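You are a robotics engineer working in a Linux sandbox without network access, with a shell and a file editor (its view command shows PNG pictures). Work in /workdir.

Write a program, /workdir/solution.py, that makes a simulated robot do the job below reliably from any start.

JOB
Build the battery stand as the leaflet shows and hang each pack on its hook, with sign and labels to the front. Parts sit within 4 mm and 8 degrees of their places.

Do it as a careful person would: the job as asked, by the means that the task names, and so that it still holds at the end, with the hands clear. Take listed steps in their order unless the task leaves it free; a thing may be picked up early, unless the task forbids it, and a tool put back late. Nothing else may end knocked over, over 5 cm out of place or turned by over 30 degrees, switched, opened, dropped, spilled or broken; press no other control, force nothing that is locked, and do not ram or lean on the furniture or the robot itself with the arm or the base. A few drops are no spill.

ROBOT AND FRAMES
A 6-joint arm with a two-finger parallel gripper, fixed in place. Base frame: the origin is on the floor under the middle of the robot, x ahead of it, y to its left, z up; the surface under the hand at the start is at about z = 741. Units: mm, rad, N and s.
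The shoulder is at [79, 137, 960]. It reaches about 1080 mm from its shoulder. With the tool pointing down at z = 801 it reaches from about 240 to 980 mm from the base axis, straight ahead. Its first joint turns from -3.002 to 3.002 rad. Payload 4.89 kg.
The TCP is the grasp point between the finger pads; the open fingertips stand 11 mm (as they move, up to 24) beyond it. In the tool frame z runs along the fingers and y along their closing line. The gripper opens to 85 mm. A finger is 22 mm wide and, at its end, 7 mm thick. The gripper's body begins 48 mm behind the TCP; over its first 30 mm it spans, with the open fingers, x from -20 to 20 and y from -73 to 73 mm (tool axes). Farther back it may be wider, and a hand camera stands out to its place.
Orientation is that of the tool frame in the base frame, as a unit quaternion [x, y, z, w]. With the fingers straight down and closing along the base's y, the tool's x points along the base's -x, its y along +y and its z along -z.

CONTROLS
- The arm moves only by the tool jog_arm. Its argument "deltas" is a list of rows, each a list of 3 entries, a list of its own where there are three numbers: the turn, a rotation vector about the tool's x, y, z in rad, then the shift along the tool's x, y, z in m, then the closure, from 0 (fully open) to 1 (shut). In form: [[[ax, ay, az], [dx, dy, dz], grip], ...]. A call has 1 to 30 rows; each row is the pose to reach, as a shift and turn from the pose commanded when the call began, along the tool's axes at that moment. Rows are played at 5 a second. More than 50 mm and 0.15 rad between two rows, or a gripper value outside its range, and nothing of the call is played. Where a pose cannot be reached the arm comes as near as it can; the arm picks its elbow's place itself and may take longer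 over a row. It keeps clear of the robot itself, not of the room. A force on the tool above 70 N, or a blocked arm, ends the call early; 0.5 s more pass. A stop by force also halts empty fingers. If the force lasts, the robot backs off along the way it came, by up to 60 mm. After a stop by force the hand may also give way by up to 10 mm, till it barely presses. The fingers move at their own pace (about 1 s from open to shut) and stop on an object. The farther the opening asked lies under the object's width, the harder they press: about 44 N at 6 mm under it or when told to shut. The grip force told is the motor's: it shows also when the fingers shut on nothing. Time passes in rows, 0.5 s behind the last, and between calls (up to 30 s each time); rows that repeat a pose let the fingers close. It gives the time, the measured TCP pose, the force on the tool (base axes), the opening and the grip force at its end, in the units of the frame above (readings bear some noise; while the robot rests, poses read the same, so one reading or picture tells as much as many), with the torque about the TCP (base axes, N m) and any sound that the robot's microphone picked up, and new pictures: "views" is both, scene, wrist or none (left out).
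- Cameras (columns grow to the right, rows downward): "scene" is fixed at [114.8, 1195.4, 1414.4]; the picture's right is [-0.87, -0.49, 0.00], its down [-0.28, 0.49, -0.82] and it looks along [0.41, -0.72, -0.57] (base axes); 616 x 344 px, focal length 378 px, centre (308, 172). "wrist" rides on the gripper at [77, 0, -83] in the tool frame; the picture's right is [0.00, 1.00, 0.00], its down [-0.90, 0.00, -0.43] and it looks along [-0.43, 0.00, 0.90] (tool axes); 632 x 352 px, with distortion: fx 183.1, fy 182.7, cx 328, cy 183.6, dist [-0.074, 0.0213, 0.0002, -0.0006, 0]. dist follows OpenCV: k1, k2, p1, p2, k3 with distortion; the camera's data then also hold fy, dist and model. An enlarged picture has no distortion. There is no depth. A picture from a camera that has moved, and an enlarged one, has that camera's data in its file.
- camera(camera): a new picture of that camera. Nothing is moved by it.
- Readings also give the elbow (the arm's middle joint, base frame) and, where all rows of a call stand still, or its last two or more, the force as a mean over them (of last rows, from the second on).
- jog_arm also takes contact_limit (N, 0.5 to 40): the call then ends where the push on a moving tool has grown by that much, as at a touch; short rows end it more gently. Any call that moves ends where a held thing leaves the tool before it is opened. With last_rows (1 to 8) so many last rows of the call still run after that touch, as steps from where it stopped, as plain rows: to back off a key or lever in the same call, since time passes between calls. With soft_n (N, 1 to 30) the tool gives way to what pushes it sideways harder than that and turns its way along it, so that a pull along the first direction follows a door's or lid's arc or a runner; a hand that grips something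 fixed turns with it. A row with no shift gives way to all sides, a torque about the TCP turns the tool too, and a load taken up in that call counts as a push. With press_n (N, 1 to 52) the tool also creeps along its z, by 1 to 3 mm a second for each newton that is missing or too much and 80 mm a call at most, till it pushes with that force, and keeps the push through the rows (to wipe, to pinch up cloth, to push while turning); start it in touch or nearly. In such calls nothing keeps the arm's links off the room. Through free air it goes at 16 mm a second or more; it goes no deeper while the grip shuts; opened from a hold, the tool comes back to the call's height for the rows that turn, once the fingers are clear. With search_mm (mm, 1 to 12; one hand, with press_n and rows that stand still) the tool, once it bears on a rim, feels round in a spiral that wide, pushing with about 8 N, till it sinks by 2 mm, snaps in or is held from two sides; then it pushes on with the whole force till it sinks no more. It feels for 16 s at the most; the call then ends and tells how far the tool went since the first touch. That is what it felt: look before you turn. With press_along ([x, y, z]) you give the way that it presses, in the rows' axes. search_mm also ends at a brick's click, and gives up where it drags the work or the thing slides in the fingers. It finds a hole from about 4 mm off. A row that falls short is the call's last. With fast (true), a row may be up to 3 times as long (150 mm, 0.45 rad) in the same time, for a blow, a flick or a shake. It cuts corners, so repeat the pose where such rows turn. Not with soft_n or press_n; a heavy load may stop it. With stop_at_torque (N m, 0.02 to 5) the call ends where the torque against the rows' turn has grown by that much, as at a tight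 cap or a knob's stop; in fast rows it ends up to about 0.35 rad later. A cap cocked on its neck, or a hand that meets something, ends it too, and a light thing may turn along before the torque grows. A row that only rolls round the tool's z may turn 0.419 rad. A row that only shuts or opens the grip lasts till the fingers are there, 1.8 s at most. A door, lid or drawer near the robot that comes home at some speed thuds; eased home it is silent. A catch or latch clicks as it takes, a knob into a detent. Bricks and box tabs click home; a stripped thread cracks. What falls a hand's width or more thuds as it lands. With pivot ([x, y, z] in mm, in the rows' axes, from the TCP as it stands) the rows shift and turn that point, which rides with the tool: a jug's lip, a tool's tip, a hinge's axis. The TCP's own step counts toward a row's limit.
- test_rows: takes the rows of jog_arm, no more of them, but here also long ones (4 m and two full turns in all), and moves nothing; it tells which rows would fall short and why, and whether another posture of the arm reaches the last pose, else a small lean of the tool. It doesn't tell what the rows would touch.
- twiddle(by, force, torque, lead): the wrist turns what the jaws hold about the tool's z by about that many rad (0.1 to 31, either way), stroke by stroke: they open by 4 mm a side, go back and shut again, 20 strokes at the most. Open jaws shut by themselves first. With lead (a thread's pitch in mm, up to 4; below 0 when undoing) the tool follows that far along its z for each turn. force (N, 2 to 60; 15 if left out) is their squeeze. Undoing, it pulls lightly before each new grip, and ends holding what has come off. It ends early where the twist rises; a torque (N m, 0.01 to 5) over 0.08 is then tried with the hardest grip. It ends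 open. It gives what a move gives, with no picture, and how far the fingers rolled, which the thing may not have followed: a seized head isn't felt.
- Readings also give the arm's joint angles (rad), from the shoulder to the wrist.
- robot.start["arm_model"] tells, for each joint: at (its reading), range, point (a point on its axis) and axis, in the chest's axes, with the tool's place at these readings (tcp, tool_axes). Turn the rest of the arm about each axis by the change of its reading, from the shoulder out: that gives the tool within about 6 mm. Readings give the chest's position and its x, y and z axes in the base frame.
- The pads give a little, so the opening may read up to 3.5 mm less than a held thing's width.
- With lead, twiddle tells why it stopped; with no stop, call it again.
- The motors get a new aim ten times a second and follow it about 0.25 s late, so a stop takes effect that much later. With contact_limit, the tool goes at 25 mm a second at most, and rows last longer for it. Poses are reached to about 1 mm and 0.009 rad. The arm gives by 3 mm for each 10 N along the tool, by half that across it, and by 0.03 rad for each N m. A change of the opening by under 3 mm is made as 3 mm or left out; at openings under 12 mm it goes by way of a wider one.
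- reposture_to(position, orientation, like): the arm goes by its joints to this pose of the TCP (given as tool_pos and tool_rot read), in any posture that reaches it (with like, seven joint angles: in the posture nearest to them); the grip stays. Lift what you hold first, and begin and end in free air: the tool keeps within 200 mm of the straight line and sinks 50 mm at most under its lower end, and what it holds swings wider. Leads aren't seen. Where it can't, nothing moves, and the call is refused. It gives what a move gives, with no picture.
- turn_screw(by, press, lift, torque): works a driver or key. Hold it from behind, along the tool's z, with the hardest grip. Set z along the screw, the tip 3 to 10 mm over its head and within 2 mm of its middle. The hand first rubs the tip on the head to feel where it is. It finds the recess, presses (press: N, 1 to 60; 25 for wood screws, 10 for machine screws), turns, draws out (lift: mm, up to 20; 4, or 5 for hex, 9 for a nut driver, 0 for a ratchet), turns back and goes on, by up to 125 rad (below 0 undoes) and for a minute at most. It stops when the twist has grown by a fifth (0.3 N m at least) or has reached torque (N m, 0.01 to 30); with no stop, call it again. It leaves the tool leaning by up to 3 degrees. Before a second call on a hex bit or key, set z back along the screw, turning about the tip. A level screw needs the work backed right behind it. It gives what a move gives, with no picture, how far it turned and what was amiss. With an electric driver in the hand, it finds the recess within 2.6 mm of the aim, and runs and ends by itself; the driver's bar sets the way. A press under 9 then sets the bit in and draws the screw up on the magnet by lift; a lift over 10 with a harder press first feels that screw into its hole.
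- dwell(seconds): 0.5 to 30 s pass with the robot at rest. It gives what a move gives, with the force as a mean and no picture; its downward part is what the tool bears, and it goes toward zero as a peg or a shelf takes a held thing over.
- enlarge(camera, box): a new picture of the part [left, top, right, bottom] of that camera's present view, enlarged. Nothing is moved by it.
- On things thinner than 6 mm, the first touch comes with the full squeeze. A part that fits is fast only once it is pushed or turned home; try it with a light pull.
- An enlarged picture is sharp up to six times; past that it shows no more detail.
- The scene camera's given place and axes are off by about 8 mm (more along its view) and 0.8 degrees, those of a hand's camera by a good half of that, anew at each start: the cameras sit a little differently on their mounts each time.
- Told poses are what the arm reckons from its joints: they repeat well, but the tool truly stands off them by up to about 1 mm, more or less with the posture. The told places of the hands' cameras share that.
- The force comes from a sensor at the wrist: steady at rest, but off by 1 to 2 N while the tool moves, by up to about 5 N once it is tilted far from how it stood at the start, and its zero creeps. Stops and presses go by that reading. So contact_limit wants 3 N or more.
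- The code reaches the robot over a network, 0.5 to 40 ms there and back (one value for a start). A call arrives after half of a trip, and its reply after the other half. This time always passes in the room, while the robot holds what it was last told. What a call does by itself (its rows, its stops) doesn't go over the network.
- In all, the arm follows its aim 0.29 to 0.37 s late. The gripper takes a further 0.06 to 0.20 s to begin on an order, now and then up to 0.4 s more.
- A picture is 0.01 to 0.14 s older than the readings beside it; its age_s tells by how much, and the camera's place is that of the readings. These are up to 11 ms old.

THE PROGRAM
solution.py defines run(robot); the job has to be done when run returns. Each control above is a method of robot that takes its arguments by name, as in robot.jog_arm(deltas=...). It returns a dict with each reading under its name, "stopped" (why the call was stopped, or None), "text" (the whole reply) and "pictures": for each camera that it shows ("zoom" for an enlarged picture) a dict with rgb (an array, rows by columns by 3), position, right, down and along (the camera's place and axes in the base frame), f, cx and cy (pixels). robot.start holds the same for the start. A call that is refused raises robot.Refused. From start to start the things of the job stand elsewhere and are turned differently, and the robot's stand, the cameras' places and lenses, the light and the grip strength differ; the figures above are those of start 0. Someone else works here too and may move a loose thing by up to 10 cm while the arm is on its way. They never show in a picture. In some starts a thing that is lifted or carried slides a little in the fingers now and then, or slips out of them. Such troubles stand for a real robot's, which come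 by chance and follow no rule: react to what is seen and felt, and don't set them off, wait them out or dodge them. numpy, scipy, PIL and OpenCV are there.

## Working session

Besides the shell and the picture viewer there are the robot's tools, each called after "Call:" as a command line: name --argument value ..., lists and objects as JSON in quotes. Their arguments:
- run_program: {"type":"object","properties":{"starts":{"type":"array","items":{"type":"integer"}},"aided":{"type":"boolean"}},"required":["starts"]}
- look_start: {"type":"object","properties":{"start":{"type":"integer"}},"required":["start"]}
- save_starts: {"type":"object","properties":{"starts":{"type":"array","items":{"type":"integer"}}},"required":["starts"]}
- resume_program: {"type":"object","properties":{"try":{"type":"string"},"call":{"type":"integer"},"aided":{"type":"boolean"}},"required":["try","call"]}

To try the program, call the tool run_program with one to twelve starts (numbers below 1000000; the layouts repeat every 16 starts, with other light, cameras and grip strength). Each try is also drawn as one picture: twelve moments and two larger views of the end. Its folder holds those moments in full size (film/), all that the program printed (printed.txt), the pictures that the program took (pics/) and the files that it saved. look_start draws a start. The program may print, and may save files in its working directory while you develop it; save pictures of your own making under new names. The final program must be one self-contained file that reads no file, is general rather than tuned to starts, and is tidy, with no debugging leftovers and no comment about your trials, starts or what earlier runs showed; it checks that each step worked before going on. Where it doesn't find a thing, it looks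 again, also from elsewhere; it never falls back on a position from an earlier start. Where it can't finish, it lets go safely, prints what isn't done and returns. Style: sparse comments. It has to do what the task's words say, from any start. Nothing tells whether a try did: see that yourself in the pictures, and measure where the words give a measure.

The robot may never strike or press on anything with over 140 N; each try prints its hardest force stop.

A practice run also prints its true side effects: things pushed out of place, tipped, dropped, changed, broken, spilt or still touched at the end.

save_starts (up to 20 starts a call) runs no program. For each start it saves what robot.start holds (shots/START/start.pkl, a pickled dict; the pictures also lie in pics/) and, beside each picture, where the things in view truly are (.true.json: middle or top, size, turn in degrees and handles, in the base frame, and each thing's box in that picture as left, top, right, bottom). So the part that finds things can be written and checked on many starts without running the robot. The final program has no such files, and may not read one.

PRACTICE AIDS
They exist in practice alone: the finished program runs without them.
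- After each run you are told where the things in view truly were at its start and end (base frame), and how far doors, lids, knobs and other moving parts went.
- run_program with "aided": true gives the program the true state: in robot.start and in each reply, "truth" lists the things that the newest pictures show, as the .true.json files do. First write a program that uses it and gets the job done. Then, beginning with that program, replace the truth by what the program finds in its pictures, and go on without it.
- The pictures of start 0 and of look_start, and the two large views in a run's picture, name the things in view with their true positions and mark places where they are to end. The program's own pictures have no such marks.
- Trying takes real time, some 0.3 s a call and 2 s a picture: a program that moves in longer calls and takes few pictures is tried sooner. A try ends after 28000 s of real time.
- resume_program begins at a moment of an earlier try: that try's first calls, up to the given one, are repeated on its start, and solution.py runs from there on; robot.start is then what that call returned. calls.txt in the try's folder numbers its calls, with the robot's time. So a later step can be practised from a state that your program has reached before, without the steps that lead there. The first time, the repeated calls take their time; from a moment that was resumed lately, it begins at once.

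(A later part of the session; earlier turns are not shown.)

Call:
resume_program --try "057_start4002" --call 554 --aided true

```text
start 4002: the program ran to its end; ended at 1118 s after 74 calls; force stops 0; side effects: hook sign is still touched; picture: runs/062_start4002/film.png
truly, at the start (base frame, mm): stand foot middle [546.0, 248.0, 756.0], turned 132.0 degrees; forked post middle [690.0, 582.0, 826.0], turned -98.0 degrees; forked post middle [677.0, 484.0, 826.0], turned -98.0 degrees; cross bar middle [588.0, 397.0, 745.0], turned 175.0 degrees; header sign middle [625.0, 541.0, 773.0], turned -98.0 degrees; display hook middle [534.0, 35.0, 767.0], turned -88.0 degrees; battery pack middle [630.0, -39.0, 785.0], turned -88.0 degrees; display hook middle [536.0, -42.0, 767.0], turned -88.0 degrees; battery pack middle [632.0, -116.0, 785.0], turned -88.0 degrees; display hook middle [538.0, -118.0, 767.0], turned -88.0 degrees; battery pack middle [628.0, 38.0, 785.0], turned -88.0 degrees; hook and battery board middle [576.0, -41.0, 752.0], turned -88.0 degrees
truly, at the end (base frame, mm): stand foot middle [546.0, 248.0, 756.0], turned 132.0 degrees; forked post middle [591.0, 156.0, 830.0], turned 132.0 degrees; forked post middle [459.0, 303.0, 830.0], turned -48.0 degrees; cross bar middle [526.0, 230.0, 892.0], turned 132.0 degrees; header sign middle [526.0, 231.0, 934.0], turned 132.0 degrees; display hook middle [584.0, 205.0, 892.0], turned 132.0 degrees; battery pack middle [588.0, 209.0, 848.0], turned 132.0 degrees; display hook middle [545.0, 248.0, 892.0], turned 132.0 degrees; battery pack middle [549.0, 251.0, 848.0], turned 132.0 degrees; display hook middle [507.0, 290.0, 892.0], turned 132.0 degrees; battery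 pack middle [511.0, 293.0, 848.0], turned 132.0 degrees; hook and battery board middle [576.0, -41.0, 752.0], turned -88.0 degrees; frame parts board middle [625.0, 541.0, 749.0], turned -98.0 degrees; stand leaflet middle [846.0, 492.0, 864.0], turned -96.0 degrees
lowered      tool [0. 0. 0.] F [ 0.87 -0.1  -0.04] | bar0 -2.6/3 sign0 -2.6/0 | sign [ 0.01 -2.6   0.95]
open         tool [ 0.28  2.71 -0.1 ] F [ 0.58 -0.7   0.14] | bar0 -2.6/3 sign0 -4.0/3 | sign [ 0.08 -4.01 -0.05]
 push14.0    tool [ 0.26 13.89 -0.2 ] F [ 1.24 -2.06 -0.3 ] | bar0 1.0/1 sign0 3.0/3 | sign [-0.29  3.05  0.95]
 ease0.70    tool [ 0.37  1.01 -0.4 ] F [ 0.43 -0.12 -0.5 ] | bar0 -2.6/3 sign0 -4.0/1 | sign [ 0.08 -4.01  0.95]
open         tool [ 0.35  2.78 -0.2 ] F [-0.03 -0.81 -0.71] | bar0 -2.6/3 sign0 -4.0/3 | sign [ 0.08 -4.01 -0.05]
 push14.0    tool [ 0.55 13.91 -0.2 ] F [ 0.82 -2.22  0.1 ] | bar0 1.0/1 sign0 3.8/3 | sign [0.38 3.79 0.95]
 ease0.35    tool [ 0.57  1.23 -0.2 ] F [ 0.24 -0.48 -0.3 ] | bar0 -2.6/3 sign0 -4.0/1 | sign [ 0.08 -4.01  0.95]
open         tool [ 0.42  2.71 -0.3 ] F [ 0.37 -0.49 -0.29] | bar0 -2.6/3 sign0 -4.0/3 | sign [ 0.08 -4.01 -0.05]
 push13.0    tool [ 0.93 13.29  0.4 ] F [ 0.37 -1.68 -0.7 ] | bar0 1.0/1 sign0 3.0/3 | sign [-0.29  3.05  0.95]
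 ease1.50    tool [0.73 0.96 0.1 ] F [ 0.66 -0.46 -0.2 ] | bar0 -2.6/3 sign0 -4.0/1 | sign [ 0.08 -4.01  0.95]
open         tool [0.63 2.79 0.3 ] F [ 0.79 -0.3  -0.92] | bar0 -2.6/3 sign0 -4.0/3 | sign [ 0.08 -4.01 -0.05]
 push15.5    tool [ 0.7  14.98  0.3 ] F [ 0.62 -3.65 -0.1 ] | bar0 2.4/1 sign0 3.8/4 | sign [0.38 3.79 0.95]
 ease0.70    tool [0.52 0.88 0.  ] F [ 0.91  0.12 -0.4 ] | bar0 -2.6/3 sign0 -4.0/1 | sign [ 0.08 -4.01  0.95]
open         tool [0.64 2.65 0.  ] F [ 0.59 -0.14 -0.46] | bar0 -2.6/3 sign0 -4.0/3 | sign [ 0.08 -4.01 -0.05]
 push14.0    tool [ 0.81 14.2   0.2 ] F [ 0.29 -1.47  0.6 ] | bar0 1.0/1 sign0 3.8/3 | sign [0.38 3.79 0.95]
 ease0.70    tool [0.57 1.23 0.1 ] F [ 0.96  0.62 -0.2 ] | bar0 -2.6/3 sign0 -4.0/1 | sign [ 0.08 -4.01  0.95]
```

```bash
cd /workdir && cp keep/solution_final057.py solution.py
```

```text
(no output)
```

```bash
cd /workdir && ls && wc -l src/*.py && cat src/i_builder.py
```

```text
dev
keep
old
pics
runs
shots
solution.py
src
start0
tmp
  106 src/a_geom.py
  158 src/b_parts.py
   97 src/c_kit.py
  226 src/d_vision.py
  139 src/e_finder.py
  238 src/f_arm.py
  253 src/g_observer.py
  139 src/g_survey.py
  354 src/h_handler.py
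  224 src/i_builder.py
 1934 total


# ---------------------------------------------------------------- building

class Step:
    """A part, the parts that carry it, and its place on them as a function of their present poses.

    depth: how far it is lowered into them; a pack, which is threaded on, has none."""

    def __init__(self, part, supports, place, depth=0):
        self.part, self.supports, self.place, self.depth = part, supports, place, depth * part.scale
        self.pinches = part.shape.pinches if depth else part.shape.pinches[:2]
        self.checked, self.tries, self.balks = False, 0, 0

    def sits(self, mm, degrees):
        part, goal = self.part, self.place()
        turns = [norm(turn_of(inv(T) @ part.T)) for T in ([goal, goal @ FLIP] if part.shape.twin else [goal])]
        return not part.lost and norm(part.centre - part.placed(goal).centre) < mm and min(turns) < degrees * DEG


def leaflet(foot, parts):
    """The steps in the leaflet's order: posts, cross bar, hooks, packs, sign."""
    posts, (bar,), hooks, (sign,) = ([p for p in parts if p.shape is shape] for shape in (POST, BAR, HOOK, SIGN))
    packs = [next(p for p in parts if p.shape is shape) for shape in PACKS.values()]

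    def facing(at, line):
        return upright(at, heading(line * np.sign(line @ foot.T[:3, 0])))

    def in_forks(z):
        a, b = (post.world((0, 0, 170)) for post in posts)
        return facing((a + b) / 2, b - a) @ shift(z=(z - 170) * foot.scale)

    def on_bar(x):
        return facing(bar.world((0, 0, 22)), bar.T[:3, 0]) @ pose(np.array([x, 0, -20]) * foot.scale)

    def on_peg(hook, spot=PEG[-1] - 3 * Z):
        return facing(hook.world(spot), hook.T[:3, 0]) @ pose(-HOLE * foot.scale)

    sockets = sorted((-100, 100), key=lambda x: -norm(foot.world((x, 30, 0)) - sign.centre))
    place = functools.partial
    return ([Step(post, [foot], place(foot.at, x, 30, 12), 38) for post, x in zip(posts, sockets)]
            + [Step(bar, posts, place(in_forks, 137), 38)]
            + [Step(hook, [bar], place(on_bar, x), 20) for hook, x in zip(hooks, HOOK_PLACES.values())]
            + [Step(pack, [hook], place(on_peg, hook)) for pack, hook in zip(packs, hooks)]
            + [Step(sign, posts, place(in_forks, 159), 16)])


class Builder(Rescuer):
    """Works through the leaflet, checking each step and doing it again where need be."""
    TRIES = 14
    OFFSETS = [(0, 0), (0, 1), (0, -1), (1, 0), (-1, 0), (1, 1.5), (-1, -1.5), (-1, 1.5), (1, -1.5)]

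    def __init__(self, robot):
        super().__init__(robot)
        self.foot, self.steps = None, []

    def pending(self):
        return [step for step in self.steps if not (step.checked and step.sits(12, 20))]

    def step_of(self, part):
        return next(step for step in self.steps if step.part is part)

    def leads(self, part):
        """A part that was lost near its place, or near where it was taken, may have fallen in there."""
        for T in (self.step_of(part).place(), part.source):
            if T is not None and norm((part.placed(T).centre - part.centre)[:2]) < 40:
                yield part.placed(T)
        yield from super().leads(part)

    def approach(self, step):
        """Brings the held part near its place, and makes sure of how both stand."""
        stops = [shift(z=step.depth + 30)] if step.depth else [shift(0, -55, 120), shift(0, -55, 7)]
        for stop in stops:
            self.go(step.place() @ stop @ inv(self.hold))
            eye = (self.tool @ CAMERA)[:3, 3]
            if not self.confirm(min(step.supports, key=lambda part: norm(part.centre - eye))):
                self.relocate(*step.supports)
                if self.pending()[0] is not step:
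                    raise Trouble("the stand has come apart")
                self.go(step.place() @ stop @ inv(self.hold))
        self.regauge()

    def insert(self, step, x, y):
        """Lowers the held part into its supports; returns whether it went home."""
        goal = step.place() @ shift(1.2 * x, 1.2 * y)
        T = shift(z=step.depth + 3) @ goal @ inv(self.hold)
        self.move(shift(z=12) @ T, 10)
        if not self.move(T, 3, contact_limit=5):
            self.settle(T, self.hold[:3, 3])
            left = self.lower(goal[2, 3])
            if left < 3:
                return True
            if left < step.depth - 6:
                self.regauge()
                if step.sits(step.depth if step.balks else 5, 4):
                    return True
        self.move(shift(z=T[2, 3] + 25 - self.aim[2, 3]) @ self.aim, 5)
        return False

    def hang(self, step, x, z):
        """Threads the held pack onto its peg; returns whether the peg then bears it."""
        poses = [step.place(spot) @ shift(3 * x, 0, 3 * z) @ inv(self.hold) for spot in PEG]
        hole, along = apply(self.hold, HOLE * self.held.scale), step.place()[:3, 1]
        way_back = [self.aim]
        self.move(poses[0], 5)
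        free = self.weigh()
        for T in poses:
            if self.move(T, 3, contact_limit=4) or abs((self.weigh() - free) @ along) > 2:
                break
            self.settle(T, hole)
            way_back.insert(0, T)
        else:
            for _ in range(8):
                self.play([shift(z=-1) @ self.aim])
                if (self.weigh() - free)[2] > 1.2:
                    return True
        for T in way_back:
            self.move(T, 3)
        return False

    def straighten(self, posts):
        """Rocks the posts upright by the held sign, since the packs have drawn them forward in their sockets."""
        sag = np.mean([post.world((0, 0, 170)) - post.world((0, 0, 19)) for post in posts], axis=0)
        plumb = shift(*-np.clip(sag[:2], -2.5, 2.5)) @ self.aim
        for T in (pose(4 * self.foot.T[:3, 1]) @ plumb, plumb):
            self.move(T, 1.5, contact_limit=6)

    def check(self, step):
        part = step.part
        self.locate(*step.supports, part)
        if part.strayed and part.shape is POST and step.sits(4, 8):
            part.T = self.sight_fork(part)
        elif part.strayed:
            part.T = self.right_way_round(part, part.T, part.shots, 0.03)
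        step.checked = step.sits(4, 8)
        if step.checked:
            part.base = step.supports[0] if len(step.supports) == 1 else self.foot

    def put_aside(self):
        step = self.step_of(self.held)
        self.failed_grips.append(step.place() @ inv(self.hold))
        self.put_down(self.stages(step))

    def perform(self, step):
        part = step.part
        step.balks += self.held is part
        if self.held and (self.held is not part or step.balks % 2 == 0):
            self.put_aside()
        self.locate(*step.supports)
        if self.pending()[0] is not step:
            raise Trouble("the stand has come apart")
        if not self.held:
            self.locate(part)
            if step.sits(4, 8):
                return self.check(step)
            grip = self.plan(part, part.T, step.place(), step.pinches)
            if not grip or self.failures_near(grip.T @ grip.tool) > 1:
                return self.restage(step)
            self.take(part, grip)
            self.pull_out(step.supports[0])
        self.approach(step)
        for offset in self.OFFSETS[:5 + 4 * step.balks]:
            if self.clearance(step.place() @ inv(self.hold), self.things(), gripper(self.width), 0.1) < -1:
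                self.put_aside()
                raise Trouble(f"the {part.name} has turned in the fingers")
            if (self.insert if step.depth else self.hang)(step, *offset):
                if part.shape is SIGN:
                    self.straighten(step.supports)
                part.T, part.base, self.held = step.place(), self.foot, None
                self.release()
                return self.check(step)
            self.regauge()
        raise Trouble(f"the {part.name} won't go into its place")

    def inspect(self):
        """Looks at every part that has been fitted."""
        done = [step for step in self.steps if step not in self.pending()]
        self.locate(self.foot, *(step.part for step in done))
        for step in done:
            if not step.sits(4, 8):
                self.check(step)

    def build(self):
        for attempt in range(3):
            try:
                self.foot = self.survey()
                break
            except Trouble as trouble:
                if attempt == 2:
                    raise
                print(f"Looking again: {trouble}.")
        self.steps = leaflet(self.foot, self.parts)
        while self.pending():
            step = self.pending()[0]
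            step.tries += 1
            if step.tries > self.TRIES:
                raise Trouble(f"the {step.part.name} could not be fitted")
            try:
                self.perform(step)
                if not self.pending() or step.tries > 1 and step not in self.pending():
                    self.inspect()
            except Trouble as trouble:
                print(f"Trying again: {trouble}.")
                with contextlib.suppress(Trouble):
                    self.come_clear()

    def stand_clear(self):
        try:
            if self.held:
                self.put_down(self.rests(self.held))
            self.lookout(self.chain.bearing(self.tool[:3, 3]))
        except (Trouble, self.robot.Refused):
            self.release()


def run(robot):
    builder = Builder(robot)
    try:
        builder.build()
        print("The stand is built and the packs hang on their hooks.")
    except (Trouble, robot.Refused) as trouble:
        undone = ", ".join(step.part.name for step in builder.pending()) or "everything"
        print(f"Stopped: {trouble}. Not done: {undone}.")
    builder.stand_clear()
```

```bash
cd /workdir && cat dev/exp_sign.py && cmp solution.py keep/solution_final057.py; cat dev/judge2.py; cat dev/brief.sh
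```

```text
np.set_printoptions(precision=2,suppress=True,linewidth=220)
G={'forked post':[(x,30,74.5) for x in (-100,100)],'cross bar':[(0,30,137.5)],'header sign':[(0,30,180)],'display hook':[(x,3.5,138) for x in (-58,0,58)],'battery pack':[(x,-2,93) for x in (-58,0,58)]}
class M(Mover):
    def __init__(s,robot):
        s.robot=robot; s.held=None; s.closure=1.0; s.read(robot.dwell(seconds=.5)); s.aim=s.tool.copy(); s.t0=s.tool.copy()
    def mv(s,T,step=1.5,**k):
        n=int(np.ceil(max(norm((T-s.aim)[:3,3])/step,norm(turn_of(inv(s.aim)@T))/.02,1))); D=inv(s.aim)@T
        return s.play([s.aim@pose(D[:3,3]*j/n)@turn(turn_of(D)*j/n) for j in range(1,n+1)]+[T],**k)
    def tell(s,tag):
        tr=s.robot.enlarge(camera='scene',box=[0,0,616,344]).get('truth',[])+s.robot.camera(camera='wrist').get('truth',[])
        fs=[t for t in tr if t['name']=='stand foot']
        if fs: s.f=fs[0]
        f=s.f; k=f['size'][0]/244; s.R=R=turn(Z*f['yaw']*DEG)[:3,:3]; out={}
        for t in tr:
            if t['name'] in G:
                es=[(np.array(t['centre'])-f['centre'])@R-k*np.array(g) for g in G[t['name']]]; i=int(np.argmin(norm(np.array(es))))
                out[t['name'].split()[-1]+str(i)]=(es[i],t['tilt'])
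        print('%-12s'%tag,'tool',(s.tool-s.t0)[:3,3]@R,'F',s.force@R,'|',' '.join('%s %.1f/%s'%(n,e[1],t) for n,(e,t) in sorted(out.items()) if n in ('bar0','sign0')),'| sign',out['sign0'][0])
        return tr
def run(robot):
    m=M(robot); tr=m.tell('lowered'); A=m.aim.copy(); x,y=m.R[:,0],m.R[:,1]
    def at(d): return pose(d*y)@A
    for far,step in ((14,.7),(14,.35),(13,1.5),(15.5,.7),(14,.7)):
        m.mv(at(2.5),contact_limit=6); m.grip(18); m.tell('open')
        m.mv(at(far),contact_limit=4); m.tell(' push%.1f'%far); m.mv(at(0.5),step); robot.dwell(seconds=30); m.tell(' ease%.2f'%step)
        m.mv(at(-1)); m.grip(0); m.play([m.aim]*2)
import numpy as np, json, sys
np.set_printoptions(precision=1,suppress=True,linewidth=220)
def scale(n):
    J=json.load(open(f'/workdir/shots/{n%16}/pics/000_scene.true.json')); J=J if isinstance(J,list) else next(v for v in J.values() if isinstance(v,list))
    return [t for t in J if t['name']=='stand foot'][0]['size'][0]/244
A=[]
for line in sys.stdin:
    v=np.array(line.split(),float); n=int(v[0]); a=np.radians(v[1]); P=v[2:].reshape(-1,3); k=scale(n)
    L=(P[1:]-P[0])@np.array([[np.cos(a),-np.sin(a),0],[np.sin(a),np.cos(a),0],[0,0,1]])+[0,0,25*k]
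    G=[(100*np.sign(L[0,0]),30,99.5),(100*np.sign(L[1,0]),30,99.5),(0,30,162.5),(0,30,205)]
    for x in (-58,0,58): G+=[(x,3.5,163),(x,-2,118)]
    E=L-np.array(G)[:len(L)]*k; A.append(E)
    print(n,'%.3f'%k,'dist',np.linalg.norm(E,axis=1),'sign',E[3])
print(np.mean(A,0))
#!/bin/bash
for d in /workdir/runs/$1_start*; do echo "${d##*start}: $(grep -v '^$' $d/printed.txt | grep -oE 'DROP [a-z]+|SHOVE|RESTAGE|left the tool|Trying again: the [a-z ]* (nowhere|won|caught)|Trying again: (some|there|the fingers|the stand|the camera)[a-z ]*|CRASH|Stopped|MISSED|JAM|ASIDE' | uniq -c | awk '{$1=($1>1?$1"x":"");printf "%s;",$0}') sign $(grep 'END header' $d/printed.txt | sed 's/.*\]//') worst $(grep '^END' $d/printed.txt | grep -v header | sed 's/.*\]//' | sort -n | tail -1)"; done
```

```bash
cd /workdir && cat src/f_arm.py && cat src/b_parts.py
```

```text
# ---------------------------------------------------------------- moving

class Chain:
    """The arm's kinematics, for choosing poses that it can reach."""
    # How far the upper arm may lean back without meeting the robot's mast, by the first joint's angle.
    MAST = (-1.6, -1.2, 0.35, 0.6, 0.8, 1.5), (-0.15, -0.55, -0.55, -0.32, -0.24, -0.19)

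    def __init__(self, start):
        model = start["arm_model"]
        chest = pose(start["chest position"], np.array(start["chest axes"]).T)
        used = [i for i, axis in enumerate(model["axis"]) if any(axis)]
        self.home = np.array(model["at"])[used]
        self.range = np.array(model["range"])[used]
        self.points = apply(chest, np.array(model["point"])[used])
        self.axes = unit(np.array(model["axis"])[used] @ chest[:3, :3].T)
        self.tool = tool_pose(start)

    def forward(self, q):
        """The tool's pose, and each joint's axis and a point on it."""
        R, t = np.eye(3), np.zeros(3)
        axes, points = [], []
        for axis, point, angle in zip(self.axes, self.points, q - self.home):
            axes.append(R @ axis)
            points.append(R @ point + t)
            R = R @ cv2.Rodrigues(axis * angle)[0]
            t = points[-1] - R @ point
        return pose(t, R) @ self.tool, np.array(axes), np.array(points)

    def links(self, q):
        """The bulk of the forearm and the wrist."""
        _, axes, points = self.forward(q)
        ends = [*points[2:5], points[5] - 100 * axes[5]]
        boxes = []
        for a, b, before, beyond in zip(ends, ends[1:], (50, 45, 40), (35, 55, 55)):
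            along = unit(b - a)
            frame = upright(a, heading(along)) @ turn(-Y * np.arcsin(along[2]))
            boxes.append(Box((-before, norm(b - a) + beyond), 42, 42, frame=frame))
        return Solids.of(boxes)

    def bearing(self, point):
        return heading(point - self.points[0])

    def joints(self, T, margin=0.25):
        """Joint angles for a tool pose in the starting posture, or None."""
        q = self.home.copy()
        q[0] += wrap(self.bearing(apply(T, -300 * Z)) - self.bearing(self.tool[:3, 3]))
        plumb = turn(swing(T[:3, 2], -Z)) @ T
        q[5] += heading(self.forward(q)[0][:3, :3].T @ plumb[:3, 0])
        for _ in range(25):
            now, axes, points = self.forward(q)
            error = np.r_[(T - now)[:3, 3] / 300, turn_of(T @ inv(now))]
            if norm(error) < 2e-3:
                q[5] = wrap(q[5])
                room = np.minimum(q - self.range[:, 0], self.range[:, 1] - q) * (1, 1, 1, 3, 1, 3)
                good = room.min() > margin and abs(np.sin(q[4])) > 0.15 + margin
                return q if good and q[1] > np.interp(q[0], *self.MAST) + (margin - 0.2) / 3 else None
            jacobian = np.hstack([np.cross(axes, now[:3, 3] - points) / 300, axes]).T
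            step = np.linalg.solve(jacobian.T @ jacobian + 1e-3 * np.eye(6), jacobian.T @ error)
            q += step / max(1, norm(step) / 0.6)
        return None

    def arc(self, A, B, step=40.0, angle=0.13):
        """Poses on the way from A to B that swings round the first joint."""
        sweep = self.bearing(B[:3, 3]) - self.bearing(A[:3, 3])
        base = pose(self.points[0])
        length = abs(sweep) * max(norm((T - base)[:2, 3]) for T in (A, B))
        poses = self.line(A, base @ turn(-Z * sweep) @ inv(base) @ B, step, angle, length / step)
        return [base @ turn(Z * sweep * (k + 1) / len(poses)) @ inv(base) @ T for k, T in enumerate(poses)]

    def line(self, A, B, step=40.0, angle=0.13, extra=0):
        """Poses on the straight way from A to B, rolling the way that the wrist allows."""
        leans = [swing(-Z, T[:3, 2]) for T in (A, B)]
        yaws = [heading(-(turn(-v) @ T)[:3, 0]) for v, T in zip(leans, (A, B))]
        roll = wrap(yaws[1] - yaws[0])
        if abs(roll) > 0.15 or norm((B - A)[:3, 3]) > 60:
            qa, qb = self.joints(A, -0.1), self.joints(B, -0.1)
            if qa is not None and qb is not None:
                allowed = (qb[0] - qa[0]) - (qb[5] - qa[5])
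                roll = allowed + wrap(roll - allowed)
        sweep = abs(roll) + norm(leans[1] - leans[0])
        count = int(np.ceil(max(np.hypot(norm((B - A)[:3, 3]) / step, extra), sweep / angle + extra, 1)))
        return [pose(A[:3, 3] + k * (B - A)[:3, 3]) @ turn(leans[0] + k * (leans[1] - leans[0]))
                @ hand((0, 0, 0), yaws[0] + k * roll) for k in np.arange(1, count + 1) / count]


def tool_pose(reply):
    return pose(reply["tool_pos"], Rotation.from_quat(reply["tool_rot"]).as_matrix())


class Mover:
    """Moves the tool, and what it holds, clear of the things that it knows."""

    def __init__(self, robot):
        self.robot = robot
        self.chain = Chain(robot.start)
        self.table, self.wall = Part("table", TABLE, shift(z=TABLE_HEIGHT)), Part("wall", WALL)
        self.wall.lost = True
        self.pedestal = Part("pedestal", PEDESTAL)
        self.parts = [self.table, self.wall, self.pedestal]
        self.held = self.hold = None
        self.closure = 0.0
        self.read(robot.start)
        self.aim = self.tool.copy()

    def read(self, reply):
        self.tool = tool_pose(reply)
        self.angles = np.delete(reply["joint angles"], 2)
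        self.width = reply["grip_width"]
        self.force = np.array(reply.get("mean force", reply["contact_force"]))
        if self.held:
            self.held.T = self.tool @ self.hold

    def anchor(self, T):
        """Takes T for the commanded pose, as far as the readings bear that out."""
        self.aim = T.copy()
        if norm((T - self.tool)[:3, 3]) > 1.2:
            self.aim[:3, 3] = self.tool[:3, 3]
        if norm(turn_of(T @ inv(self.tool))) > 0.014:
            self.aim[:3, :3] = self.tool[:3, :3]

    def rows(self, poses):
        steps = [inv(self.aim) @ T for T in poses]
        return [[turn_of(D).tolist(), (D[:3, 3] / 1000).tolist(), self.closure] for D in steps]

    def play(self, poses, **options):
        """Runs through the poses; returns why it was stopped, or None."""
        for first in range(0, len(poses), 30):
            chunk, before = poses[first:first + 30], self.width
            reply = self.robot.jog_arm(deltas=self.rows(chunk), **options)
            self.read(reply)
            stopped = reply["stopped"]
            if not stopped and norm((chunk[-1] - self.tool)[:3, 3]) > 12:
                stopped = "the arm fell short"
            self.anchor(chunk[-1])
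            if self.held and (self.width < 0.4 * before or "left the tool" in (stopped or "")):
                part, self.held = self.held, None
                part.lost = True
                raise Trouble(f"the {part.name} slipped out of the fingers")
            if stopped:
                return stopped
        return None

    def move(self, T, step=40.0, **options):
        return self.play(self.chain.line(self.aim, T, step) + [T], **options)

    def grip(self, width):
        self.closure = float(np.clip(1 - width / 85, 0, 1))
        self.play([self.aim])

    def weigh(self):
        self.play([self.aim] * 7)
        return self.force

    def settle(self, T, point):
        """Corrects the aim until this point of the tool's frame reads as it should at pose T."""
        for _ in range(4):
            error, twist = apply(T, point) - apply(self.tool, point), turn_of(T @ inv(self.tool))
            aim = self.aim.copy()
            if np.abs(twist).max() > 0.007:
                aim[:3, :3] = turn(0.7 * twist)[:3, :3] @ aim[:3, :3]
                error = (T - self.tool)[:3, 3]
            elif np.abs(error).max() < 0.55:
                break
            self.play([pose(np.clip(0.9 * error, -2, 2) * (np.abs(error) > 0.45)) @ aim] * 2)
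        self.anchor(T)

    def things(self, *skip):
        return sum((p.solids for p in self.parts if not (p.lost or p is self.held or p in skip)), Solids())

    @contextlib.contextmanager
    def avoiding(self, part):
        self.parts.append(part)
        try:
            yield
        finally:
            self.parts.remove(part)

    def load(self):
        """The hand and what it holds, with room for that to slide, in the tool's frame."""
        carried = self.held.shape.solids.moved(self.hold, self.held.scale) if self.held else Solids()
        return gripper(self.width) + carried + carried.moved(shift(z=15))

    def clearance(self, T, things, load, margin=0.25):
        """The room around the arm and its load at a tool pose; far below zero if out of reach."""
        q = self.chain.joints(T, margin)
        if q is None:
            return -np.inf
        links = self.chain.links(q)
        forearm = Solids(links.frames[0], links.halves[0])
        return min((load.moved(T) + links).gap(things), OPEN_HAND.moved(T).gap(forearm))

    def headroom(self, T, margin):
        return self.clearance(T, Solids() if self.wall.lost else self.wall.solids, gripper(self.width), margin)

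    def raised(self, T, z):
        """The pose at height z, drawn in if that brings it within reach and clear of the shelf."""
        T = shift(z=z - T[2, 3]) @ T
        inward = -direction(self.chain.bearing(T[:3, 3]), np.pi / 2)
        poses = (pose(far * inward) @ T for far in range(0, 241, 20))
        return next((U for U in poses if self.headroom(U, 0.2) > 20), T)

    def detours(self, A, B):
        """Rows of the room wanted and the stops on a way: straight, over the top, or beginning and ending aside."""
        for wanted, aside in [(18, 0 * Z), (5, 0 * Z)] + [(5, aside) for aside in ring(10 * Z, 45)[::2]]:
            a, b = (pose(aside) @ T for T in (A, B))
            yield wanted, [A, a, b, B]
            for rise in (0, 30, 60, 100, 140, 190, 240, 300):
                z = max(a[2, 3], b[2, 3]) + rise
                yield wanted, [A, a, self.raised(a, z), self.raised(b, z), b, B]

    def route(self, B):
        """The poses of a free way to B, or None."""
        A, things, load = self.aim, self.things(), self.load()
        ends = [(T[:3, 3], max(self.clearance(T, things, load, -0.1), least)) for T, least in ((A, -20), (B, 0))]

        def free(T, wanted):
            need = min(wanted, *(room - 1.5 + 0.3 * max(0, norm(T[:3, 3] - at) - 45) for at, room in ends))
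            return self.clearance(T, things, load, 0.1) > need

        for wanted, stops in self.detours(A, B):
            legs = [(a, b) for a, b in zip(stops, stops[1:]) if not np.allclose(a, b)]
            if all(free(T, wanted) for a, b in legs for T in self.chain.arc(a, b, 20, 0.2)):
                route = [T for a, b in legs for T in self.chain.arc(a, b) + [b]] + [B]
                samples = route[::-1 - len(route) // 30][::-1]
                verdict = self.robot.test_rows(deltas=self.rows(samples))["text"]
                if "robot's body" not in verdict:
                    return route
                if "no clear posture" in verdict:
                    break
        return None

    def go(self, B, route=None):
        route = route or self.route(B)
        stopped = self.play(route) if route else "there is no free way for the arm"
        if stopped:
            raise Trouble(stopped)


class Box:
    """A rounded box; unpainted ones only stand in the way and are not looked for."""

    def __init__(self, x, y, z, paint=None, radius=0.0, frame=np.eye(4)):
        low, high = np.array([sorted(v) if np.ndim(v) else (-v, v) for v in (x, y, z)], float).T
        self.frame = frame @ pose((low + high) / 2)
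        self.half = (high - low) / 2
        self.paint, self.radius = paint, radius

    def moved(self, T):
        return Box(*self.half, self.paint, self.radius, T @ self.frame)


class Solids:
    """Boxes in one frame, for tests on many points, rays or other boxes at once."""

    def __init__(self, frames=(), halves=()):
        self.frames = np.reshape(frames, (-1, 4, 4))
        self.halves = np.reshape(halves, (-1, 3))
        self.centres, self.axes = self.frames[:, :3, 3], self.frames[:, :3, :3]

    @classmethod
    def of(cls, boxes):
        return cls([box.frame for box in boxes], [box.half for box in boxes])

    def __add__(self, other):
        return Solids(np.concatenate([self.frames, other.frames]), np.vstack([self.halves, other.halves]))

    def moved(self, T, scale=1.0):
        frames = self.frames.copy()
        frames[:, :3, 3] *= scale
        return Solids(T @ frames, self.halves * scale)

    def corners(self):
        return np.vstack([apply(frame, CUBE * half) for frame, half in zip(self.frames, self.halves)])

    def local(self, points):
        return (points[None] - self.centres[:, None]) @ self.axes

    def distances(self, points):
        return norm(np.maximum(np.abs(self.local(points)) - self.halves[:, None], 0))

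    def contain(self, points):
        return (self.distances(points) == 0).any(axis=0)

    def hide(self, points, eye):
        start = self.local(eye[None])
        way = self.local(points) - start + 1e-9
        a, b = (-self.halves[:, None] - start) / way, (self.halves[:, None] - start) / way
        enter, leave = np.minimum(a, b).max(axis=2), np.maximum(a, b).min(axis=2)
        return ((0 < enter) & (enter < leave) & (enter < 1)).any(axis=0)

    def gap(self, other, limit=30.0):
        """The least room between these boxes and the others, up to limit; negative on overlap."""
        j, i = np.nonzero(other.distances(self.centres) - norm(self.halves) < limit)
        A, B = self.axes[i].transpose(0, 2, 1), other.axes[j].transpose(0, 2, 1)
        crossed = np.cross(A[:, :, None], B[:, None]).reshape(-1, 9, 3)
        lines = np.concatenate([A, B, unit(crossed + 1e-6 * A[:, :1])], axis=1)
        room = (np.abs(lines @ (self.centres[i] - other.centres[j])[..., None])
                - np.abs(lines @ self.axes[i]) @ self.halves[i, :, None]
                - np.abs(lines @ other.axes[j]) @ other.halves[j, :, None])
        return room.max(axis=1).min(initial=limit)


class Shape:
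    """Boxes, with points inside them and along their edges to look for in pictures.

    least: the share of its edges that has to show for it to count as seen.
    pinches: (closing axis, width, spot) for each way to grip it, the usual one first.
    marks: (patch, busy) for patches on its front and back that show print or a hole, or are plain.
    twin: it is the same when turned front to back. level: it stands flat on the table."""

    def __init__(self, boxes, least=0.0, outlines=(), pinches=(), marks=(), twin=False, level=False):
        self.boxes, self.least, self.pinches, self.marks = boxes, least, pinches, marks
        self.twin, self.level = twin, level
        self.solids = Solids.of(boxes)
        self.painted = [box for box in boxes if box.paint]
        rows = [row for box in self.painted for row in self.edges(box)]
        for start, end, out, paint in outlines:
            start, end, out = (np.array(v, float) for v in (start, end, out))
            rows += [(p, unit(end - start), out, 0 * out, 0 * out, 0, paint) for p in self.spread(start, end)]
        if rows:
            (self.points, self.tangents, self.a, self.b, self.air,
             self.radii, self.paints) = map(np.array, zip(*rows))
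        if self.painted:
            self.corners = np.vstack([apply(box.frame, CUBE * box.half) for box in self.painted])
            self.centre = (self.corners.min(axis=0) + self.corners.max(axis=0)) / 2
            self.size = np.ptp(self.corners, axis=0)
            self.levers = norm(np.cross(np.eye(3)[:, None], self.points - self.centre)).mean(axis=1)

    def edges(self, box):
        """Rows of point, tangent, the two faces' normals, the way into the open, radius and paint."""
        for i, sa, sb in itertools.product(range(3), SIDES, SIDES):
            j, k = (i + 1) % 3, (i + 2) % 3
            axes, reach = box.frame[:3, :3].T, box.half[i] - box.radius
            if reach < 0.5:
                continue
            a, b = sa * axes[j], sb * axes[k]
            middle = box.frame[:3, 3] + a * box.half[j] + b * box.half[k]
            points = self.spread(middle - reach * axes[i], middle + reach * axes[i])
            sides = np.array([a + b, a - b, b - a])
            vacant = np.array([~self.solids.contain(points + 0.1 * side) for side in sides]).T
            for point, free in zip(points, vacant):
                if free.sum() % 2:
                    radius = box.radius * free[0]
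                    yield point - radius * (a + b), axes[i], a, b, sides[free][0], radius, box.paint

    def faces(self):
        """Spots on the painted faces, and their normals."""
        spots, normals = [], []
        for box, axis, side in itertools.product(self.painted, range(3), SIDES):
            local = RNG.uniform(-0.7, 0.7, (int(2 + 2 * np.sqrt(box.half.prod() / box.half[axis])), 3))
            local[:, axis] = side
            spots += list(apply(box.frame, local * box.half))
            normals += [side * box.frame[:3, axis]] * len(local)
        return np.array(spots), np.array(normals)

    @staticmethod
    def spread(start, end):
        count = int(np.ceil(2.2 * np.sqrt(norm(end - start))))
        return start + np.outer((np.arange(count) + 1) / (count + 1), end - start)


class Part:
    """A shape at a pose (x along its front, y to its back, z up), and the part it stands in."""

    def __init__(self, name, shape, T=np.eye(4), scale=1.0, base=None):
        self.name, self.shape, self.T, self.scale, self.base = name, shape, T, scale, base
        self.lost = self.strayed = False
        self.shots, self.source = [], None

    @property
    def centre(self):
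        return self.world(self.shape.centre)

    @property
    def corners(self):
        return self.world(self.shape.corners)

    @property
    def solids(self):
        return self.shape.solids.moved(self.T, self.scale)

    @property
    def root(self):
        return self.base.root if self.base else self

    def at(self, x=0, y=0, z=0):
        return self.T @ pose(np.array([x, y, z]) * self.scale)

    def world(self, points):
        return apply(self.T, np.array(points) * self.scale)

    def placed(self, T):
        return Part(self.name, self.shape, T, self.scale)
```

```bash
cd /workdir && cat src/h_handler.py
```

```text
# ---------------------------------------------------------------- handling

# The part's pose (for a twin, maybe turned round), the tool's pose in it, and the opening to come with.
Grip = collections.namedtuple("Grip", "T tool opening")


def pinch_poses(part, pinches, degrees):
    """Rows of rank, width, spot and the tool's pose in the part, in steps all round each pinch."""
    angles = np.arange(0, 360, degrees) * DEG
    for (rank, (axis, width, spot)), angle, side in itertools.product(enumerate(pinches), angles, SIDES):
        y, spot = side * np.eye(3)[axis], np.array(spot) * part.scale
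        z = turn(y * angle)[:3, (axis + 1) % 3]
        yield rank, width * part.scale, spot, pose(spot, np.c_[np.cross(y, z), y, z]) @ shift(z=-fingertip(width))


def skews(part):
    """Pairs of the degrees by which the closing fingers may tip the part and twist it."""
    twists = (-36, -18, 18, 36) if part.shape is HOOK else ()
    return [(0, 0)] if part.base else [(0, 0), (-13, 0), (13, 0)] + [(0, twist) for twist in twists]


def squared(T, spot, G, skew):
    """The pose that the fingers press a part into if they come askew."""
    return T @ pose(spot) @ turn((G[:3, 0] * skew[0] + T[2, :3] * skew[1]) * DEG) @ pose(-spot)


def slenderness(part, T):
    """The part's height at pose T, over the width that it stands on."""
    corners = part.shape.solids.corners()
    heights = corners @ T[2, :3]
    sole = np.ptp(corners[heights < heights.min() + 0.5], axis=0)
    return np.ptp(heights) / max(np.median(sole), 0.1)


class Handler(Surveyor):
    """Grips parts, carries them and puts them down."""
    PAD = np.array(list(itertools.product(range(-10, 11, 4), SIDES, (-2, -3.5, -5, -7, -9, -12, -16, -20))))

    def __init__(self, robot):
        super().__init__(robot)
        self.failed_grips = []

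    def grips(self, part, origin, goal, pinches):
        """Rows of cost, the part's poses before and after the fingers close, the tool's pose in it, and width."""
        starts = [origin, origin @ FLIP] if part.shape.twin else [origin]
        for rank, width, spot, G in pinch_poses(part, pinches, 7.5):
            for T, skew in itertools.product(starts, skews(part)):
                start = squared(T, spot, G, skew)
                a, b = lean(start @ G), lean(goal @ G)
                if a < (95 if width < 8 else 65) * DEG and b < 65 * DEG:
                    blind = max(0, spot[0] * G[0, 0])
                    failures = self.failures_near(start @ G) + self.failures_near(goal @ G)
                    cost = a * a + b * b + 0.05 * rank + 0.016 * blind + 0.03 * norm(skew) + 0.7 * failures
                    yield cost, T, start, G, width

    def plan(self, part, origin, goal, pinches):
        """The best grip for taking the part from one pose to another, or None."""
        things, best, chosen = self.things(part), np.inf, None
        for cost, T, start, G, width in sorted(self.grips(part, origin, goal, pinches), key=lambda row: row[0]):
            if cost >= best:
                break
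            G, touch = self.deepest(part, G, width, (start, goal), things)
            if touch and gripper(width + 14).moved(start @ G).gap(part.placed(T).solids) > 0.5:
                a, b = (self.chain.joints(U @ G)[5] for U in (start, goal))
                cost += 0.02 * (abs(a) + abs(b) + abs(a - b)) + max(abs(a), abs(b), 2.7) - 2.7 + 8 / touch
                cost += self.chain.joints(shift(z=70) @ goal @ shift(y=-55) @ G) is None
                if cost < best:
                    best, chosen = cost, Grip(T, inv(T) @ start @ G, width + 14)
        return chosen

    def failures_near(self, T):
        return sum(norm((T - F)[:3, 3]) < 30 and norm(turn_of(inv(F) @ T)) < 20 * DEG for F in self.failed_grips)

    def deepest(self, part, G, width, places, things):
        """The grip, pushed on as far as there is room at all places, and how much of a pad then touches."""
        if any(gripper(width + 14).moved(T @ G @ shift(z=-11)).gap(things, 2) < 1 for T in places):
            return G, 0
        body = part.shape.solids.moved(np.eye(4), part.scale)
        bulk = gripper(width) + sum((gripper(width + 14).moved(shift(z=-z)) for z in (0, 25, 50, 70)), Solids())
        for depth in np.arange(10, -12, -1.5):
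            H = G @ shift(z=depth)
            if (gripper(width + 2).moved(H).gap(body, 2) > 0.5
                    and all(bulk.moved(T @ H).gap(things, 2) > 1 for T in places)):
                pads = self.PAD * (1, width / 2 - 0.3, 1) + Z * fingertip(width)
                touch = body.contain(apply(H, pads)).sum() / 2
                stops = (U for T in places for U in (T @ H, T @ H @ shift(z=-70), shift(z=70) @ T @ H))
                return H, touch * (touch >= 4 and all(self.clearance(U, things, Solids()) > 8 for U in stops))
        return G, 0

    def hover(self, T, opening):
        """Brings the open hand before a grip, which counts as failed if there is no way to it."""
        self.grip(opening)
        self.failed_grips.append(T)
        self.go(T @ shift(z=-70))
        self.failed_grips.pop()

    def take(self, part, grip):
        """Closes the fingers on the part."""
        part.T, G = grip.T, grip.tool
        self.hover(part.T @ G, grip.opening)
        if not self.confirm(part):
            self.relocate(part)
            if norm(part.corners - part.placed(grip.T).corners).max() > 5:
                raise Trouble(f"the {part.name} has moved")
            self.hover(part.T @ G, grip.opening)
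        T = part.T @ G
        self.failed_grips.append(T)
        self.move(T @ shift(z=-55))
        if not self.move(T @ shift(z=-2), 5, contact_limit=8):
            self.settle(T, 15 * Z)
        elif norm((T - self.tool)[:3, 3]) > 5:
            raise Trouble(f"something is in the way of the {part.name}")
        self.grip(0)
        self.play([self.aim] * 2)
        self.hold = self.seat(part)
        self.held, part.base, part.source = part, None, part.T
        self.failed_grips.pop()

    def seat(self, part):
        """The part's pose in the closed fingers, by the pinch that the opening tells of."""
        hold, pads = inv(self.tool) @ part.T, shift(z=fingertip(self.width) - 8)
        options = [(abs(hold[1, axis]), hold[:3, axis] * np.sign(hold[1, axis]), spot)
                   for axis, width, spot in part.shape.pinches
                   if -3.5 < self.width - width * part.scale < 2.5 and abs(hold[1, axis]) > 0.15]
        if self.width < 1 or not options:
            part.lost = True
            raise Trouble(f"the fingers missed the {part.name}")
        _, axis, spot = best_of(options)
        hold = pads @ turn(swing(axis, Y)) @ inv(pads) @ hold
        return shift(y=-apply(hold, np.array(spot) * part.scale)[1]) @ hold

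    def lift(self):
        """Raises the held part: straight up, or at a slant if something stands over it or the hand."""
        part, start, things = self.held, self.aim, self.things(self.table)
        bulk = gripper(self.width).moved(start)

        def room(way):
            steps = [pose(far * way) for far in range(10, 51, 10)]
            return min(min(bulk.moved(D).gap(things), part.solids.moved(D).gap(things) + 6, 3) for D in steps)

        standing_post = part.shape is POST and abs(part.T[2, 2]) > 0.98
        ways = [Z] if standing_post else [Z, -start[:3, 2], *unit(ring(2 * Z, 1)), *unit(ring(Z, 2))]
        if self.move(pose(50 * max(ways, key=room)) @ start, 5, contact_limit=15):
            self.failed_grips.append(start)
            self.move(start, 3, contact_limit=8)
            self.release()
            raise Trouble(f"the {part.name} is caught")

    def pull_out(self, support):
        """Lifts the held part, or draws it off the support's peg if it hangs there."""
        part = self.held
        if support.shape is not HOOK or support.solids.distances(part.world([HOLE])).min() > 6:
            return self.lift()
        for spot in support.world(PEG[2::-1] + [PEG[0] - 15 * Y]):
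            self.move(pose(spot - part.world(HOLE)) @ self.aim, 3, contact_limit=6)

    def regauge(self):
        """Sees how the held part sits in the fingers now: as before, slid down, or turned between them."""
        part, scene, closing = self.held, self.mounts["scene"], self.tool[:3, 1]
        shots = [self.look(part.corners, camera, 20) for camera in self.mounts]
        for shot in shots:
            shot.cover = self.bulk()
        across = unit(np.cross(Z, closing))
        down = np.cross(across, closing)
        pads = inv(part.T) @ pose(apply(self.tool, Z * (fingertip(self.width) - 10)), np.c_[across, closing, down])
        straight = leeway(0.3, 0.4, 0.7, 0.2, 0.25, 0.2, frame=pads)
        turned = leeway(1, 0.4, 2, 0.2, 5, 0.2, frame=pads)
        cases = ([(slide, straight, 0.02 * (slide != 0)) for slide in range(-6, 31, 2)]
                 + [(slide, turned, 0.045) for slide in (0, 6, 14, 22)] + [(0, 0.4 * turned, 0.02)])
        fits, others, calibrated = [], self.screens(part), scene.T
        for slide, room, handicap in cases:
            guess = part.placed(pose(slide * down) @ part.T)
            score = fit([(guess, shot) for shot in shots], {guess: room, scene: leeway(1, 1)}, others, trust=0.2)
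            fits.append((score - handicap, guess.T))
            scene.T = calibrated
        part.T = best_of(fits)[1]
        self.hold = inv(self.tool) @ part.T

    def lower(self, height, beyond=7):
        """Lowers the held part until it bears on something; returns how far above the height that is."""
        for limit in (5, 9):
            way = max(self.held.T[2, 3] - height, 0)
            steps = np.r_[np.arange(1.5, min(way, 8), 1.5), np.arange(9, way - 1, 3), way + np.arange(beyond)]
            stopped = self.play([shift(z=-z) @ self.aim for z in steps], contact_limit=limit)
            left = self.held.T[2, 3] - height
            if not stopped or left < 2.5 or way - left < 9:
                break
        return left

    def release(self):
        """Lets go, backs off and opens the hand."""
        self.held = None
        if self.closure == 1 and self.width > 1:
            self.grip(self.width + 12)
        way_back = (self.aim @ shift(z=-z) for z in (5, 15, 30, 50, 70, 70))
        self.play([self.aim] + [T for T in way_back if self.headroom(T, 0) > 5])
        self.spread()

    def come_clear(self):
        """Gets the hand out of a tight place."""
        cramped = self.load().moved(self.aim).gap(self.things()) < 0
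        if self.held and cramped:
            self.lift()
        elif not self.held and (cramped or self.closure):
            self.release()

    def spread(self):
        """Opens the empty hand as far as there is room."""
        things = self.things()
        self.grip(next((w for w in range(85, int(self.width), -10) if gripper(w).moved(self.tool).gap(things) > 3),
                       self.width))


class Rescuer(Handler):
    """Gets a part that lies badly into a pose from which it can be fitted."""
    # An upturned plate that is left leaning like this lies down flat.
    LEANING = [turn(X * angle * DEG) for angle in (-130, 130, -148, 148)]

    def __init__(self, robot):
        super().__init__(robot)
        self.dead_ends = []

    def free_spots(self, part):
        """Spots on the table with room around them, at a handy distance from the arm."""
        x, y = TABLE_SIZE / 2 - 90 - 0.4 * part.shape.size.max()
        grid = self.wall.world(list(itertools.product(np.linspace(-x, x, 41), np.linspace(-y, y - 50, 21), [0])))
        grid[:, 2] = self.table.T[2, 3]
        things = self.things(part, self.table)
        low, high = (things.distances(grid + z * Z).min(axis=0) for z in (0, 150))
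        merit = np.minimum(low, 130) + 0.2 * high - 0.2 * np.abs(norm((grid - self.chain.points[0])[:, :2]) - 560)
        spots = []
        for spot in grid[np.argsort(-merit)]:
            if len(spots) < 3 and all(norm(spot - other) > 180 for other in spots):
                spots.append(spot)
        return spots

    def rests(self, part, turns=None):
        """Poses in which the part can be left on the table: turned as given, else on any side that it stays on."""
        things = self.things(part, self.table)
        turns = turns or [Q for Q in QUARTER_TURNS if slenderness(part, Q) < 18]
        for Q, yaw, spot in itertools.product(turns, (0, 45 * DEG), self.free_spots(part)):
            low = part.placed(Q).solids.corners()[:, 2].min()
            rest = upright(spot, heading(self.wall.T[:3, 0]) + yaw) @ shift(*-part.placed(Q).centre[:2], -low) @ Q
            if part.placed(rest).solids.gap(things) > 15:
                yield rest

    def workable(self, part, T, askew=False):
        """For each grip of a fixed list, whether the arm can use it on the part at pose T."""
        things, ways = self.things(part), skews(part) if askew else [(0, 0)]
        return np.array([any(lean(U @ G) < 65 * DEG and self.failures_near(U @ G) < 2
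                             and self.deepest(part, G, width, [U], things)[1]
                             for U in (squared(T, spot, G, skew) for skew in ways))
                         for _, width, spot, G in pinch_poses(part, part.shape.pinches, 15)])

    def bridges(self, step):
        """Poses in which the part lies flat across its two posts, so that it can be taken by its faces."""
        part, solids = step.part, step.part.shape.solids
        balance = np.average(solids.centres, axis=0, weights=solids.halves.prod(axis=1)) * part.scale
        a, b = (post.world((0, 0, POST.size[2] + 3)) for post in step.supports)
        rests = [upright((a + b) / 2, heading(way * (b - a))) @ turn(X * face * np.pi / 2) @ pose(-balance)
                 for way, face in itertools.product(SIDES, SIDES)]
        grips = [(rest, self.plan(part, rest, step.place(), step.pinches)) for rest in rests]
        return [rest for rest, _ in sorted((row for row in grips if row[1]), key=lambda row: lean(row[1].tool))]

    def stages(self, step):
        """The rests that the part can be taken to, those with the easiest way on to its goal first."""
        part, goal = step.part, step.place()
        first = self.workable(part, part.T, askew=True)
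        if not (self.held or first.any()):
            return []
        last = sum(self.workable(part, T) for T in ([goal, goal @ FLIP] if part.shape.twin else [goal]))
        last[len(last) * len(step.pinches) // len(part.shape.pinches):] = 0
        rests = list(self.rests(part))
        able = np.array([last] + [self.workable(part, rest) for rest in rests], float)
        risks = np.array([0] + [slenderness(part, rest) / 8 for rest in rests])
        costs = dijkstra(1 + 2 / (able @ able.T + 0.01) + risks, indices=0)[1:]
        shared = able[1:] @ (first | bool(self.held))
        flat = self.bridges(step) + list(self.rests(part, self.LEANING)) if len(step.supports) == 2 else []
        return flat + [rests[k] for k in np.argsort(costs + 1 / (shared + 0.01)) if shared[k]]

    def put_down(self, rests):
        """Leaves the held part in the first of these poses that the grip allows."""
        things = self.things()
        for rest in rests:
            T = rest @ inv(self.hold)
            room = self.clearance(T, things, gripper(self.width) + gripper(self.width + 12), 0.15)
            route = room > -2 and self.route(shift(z=35) @ T)
            if route:
                self.go(shift(z=35) @ T, route)
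                self.regauge()
                T = shift(z=12) @ rest @ inv(self.hold)
                if not self.move(T, 5, contact_limit=5):
                    self.settle(T, self.hold[:3, 3])
                self.lower(rest[2, 3], 25)
                return self.release()
        raise Trouble(f"there is nowhere to put the {self.held.name}")

    def restage(self, step):
        """Takes the part one stage nearer to a pose from which it can go to its goal."""
        part, stages = step.part, self.stages(step)
        for rest in stages:
            grip = self.plan(part, part.T, rest, part.shape.pinches)
            if grip:
                self.take(part, grip)
                self.pull_out(step.supports[0])
                self.regauge()
                return self.put_down([rest] + stages)
        self.shove(part)

    def shoves(self, part):
        """Rows of cost and the tool's poses before and after a push that may make the part easier to grip."""
        things, overhead = self.things(part), Solids.of([Box(60, 60, (40, 300))])
        length = np.eye(3)[part.shape.size.argmax()] * part.shape.size
        core = Solids(part.solids.frames, np.maximum(part.solids.halves - 4, 0.5))
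        heights = part.solids.corners()[:, 2]
        level = heights.min() + np.clip(0.3 * np.ptp(heights), 2, 5)
        azimuths = heading(part.T[:3, :3] @ length) + np.arange(0, 360, 30) * DEG
        for azimuth, far in itertools.product(azimuths, (25, 50, 85, 130)):
            way = direction(azimuth, 90 * DEG)
            end = part.placed(pose(far * way) @ part.T)
            blocked = sum(core.moved(pose(s * way + 2 * Z)).gap(things) < 0 for s in range(10, far + 6, 5))
            room = overhead.moved(pose(end.centre)).gap(things)
            brink = (np.abs(apply(inv(self.wall.T), end.centre)[:2]) - TABLE_SIZE / 2 + 90).max(initial=0)
            stale = sum(norm(end.centre - spot) < 35 for spot in self.dead_ends)
            cost = blocked + stale + brink / 10 + far / 200 - np.log1p(self.workable(part, end.T).sum()) - room / 40
            for share in (0, -0.3, 0.3):
                tip = part.world(part.shape.centre + share * length)
                while part.solids.distances(tip + np.outer(range(0, 60, 10), Z)).min() < 18:
                    tip = tip - 2 * way
                for yaw, tilt, roll in itertools.product(range(0, 360, 45), (10, 30, 45, 58), (0, 180)):
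                    tip[2] = level + 7 * np.sin(tilt * DEG)
                    A = hand(tip, azimuth + yaw * DEG, tilt * DEG) @ turn(Z * roll * DEG) @ shift(z=-fingertip(0))
                    yield cost + abs(share) + tilt / 150 + self.failures_near(A), A, pose((far + 10) * way) @ A

    def shove(self, part):
        """Pushes a part that can't be gripped aside with the closed fingers."""
        before, after, back = self.things(), self.things(part), shift(z=-70)
        self.grip(0)
        for _, A, B in sorted(self.shoves(part), key=lambda row: row[0]):
            if all(gripper(0).moved(T).gap(things, 2) > 1 and self.clearance(T, things, Solids()) > 8
                   for a, b, things in ((A, B, after), (A @ back, A, before), (B, B @ back, after))
                   for T in np.linspace(a, b, 6)):
                self.failed_grips.append(A)
                self.dead_ends.append(part.centre)
                self.go(A @ back)
                part.lost = True
                if not self.move(A, 5, contact_limit=5):
                    self.move(B, 5, contact_limit=5)
                    part.T = pose(0.7 * (self.tool - A)[:3, 3]) @ part.T
                self.release()
                return self.track(min(self.carriers(), key=lambda carrier: norm(carrier.centre - part.centre)))
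        raise Trouble(f"the fingers can't get at the {part.name}")
```

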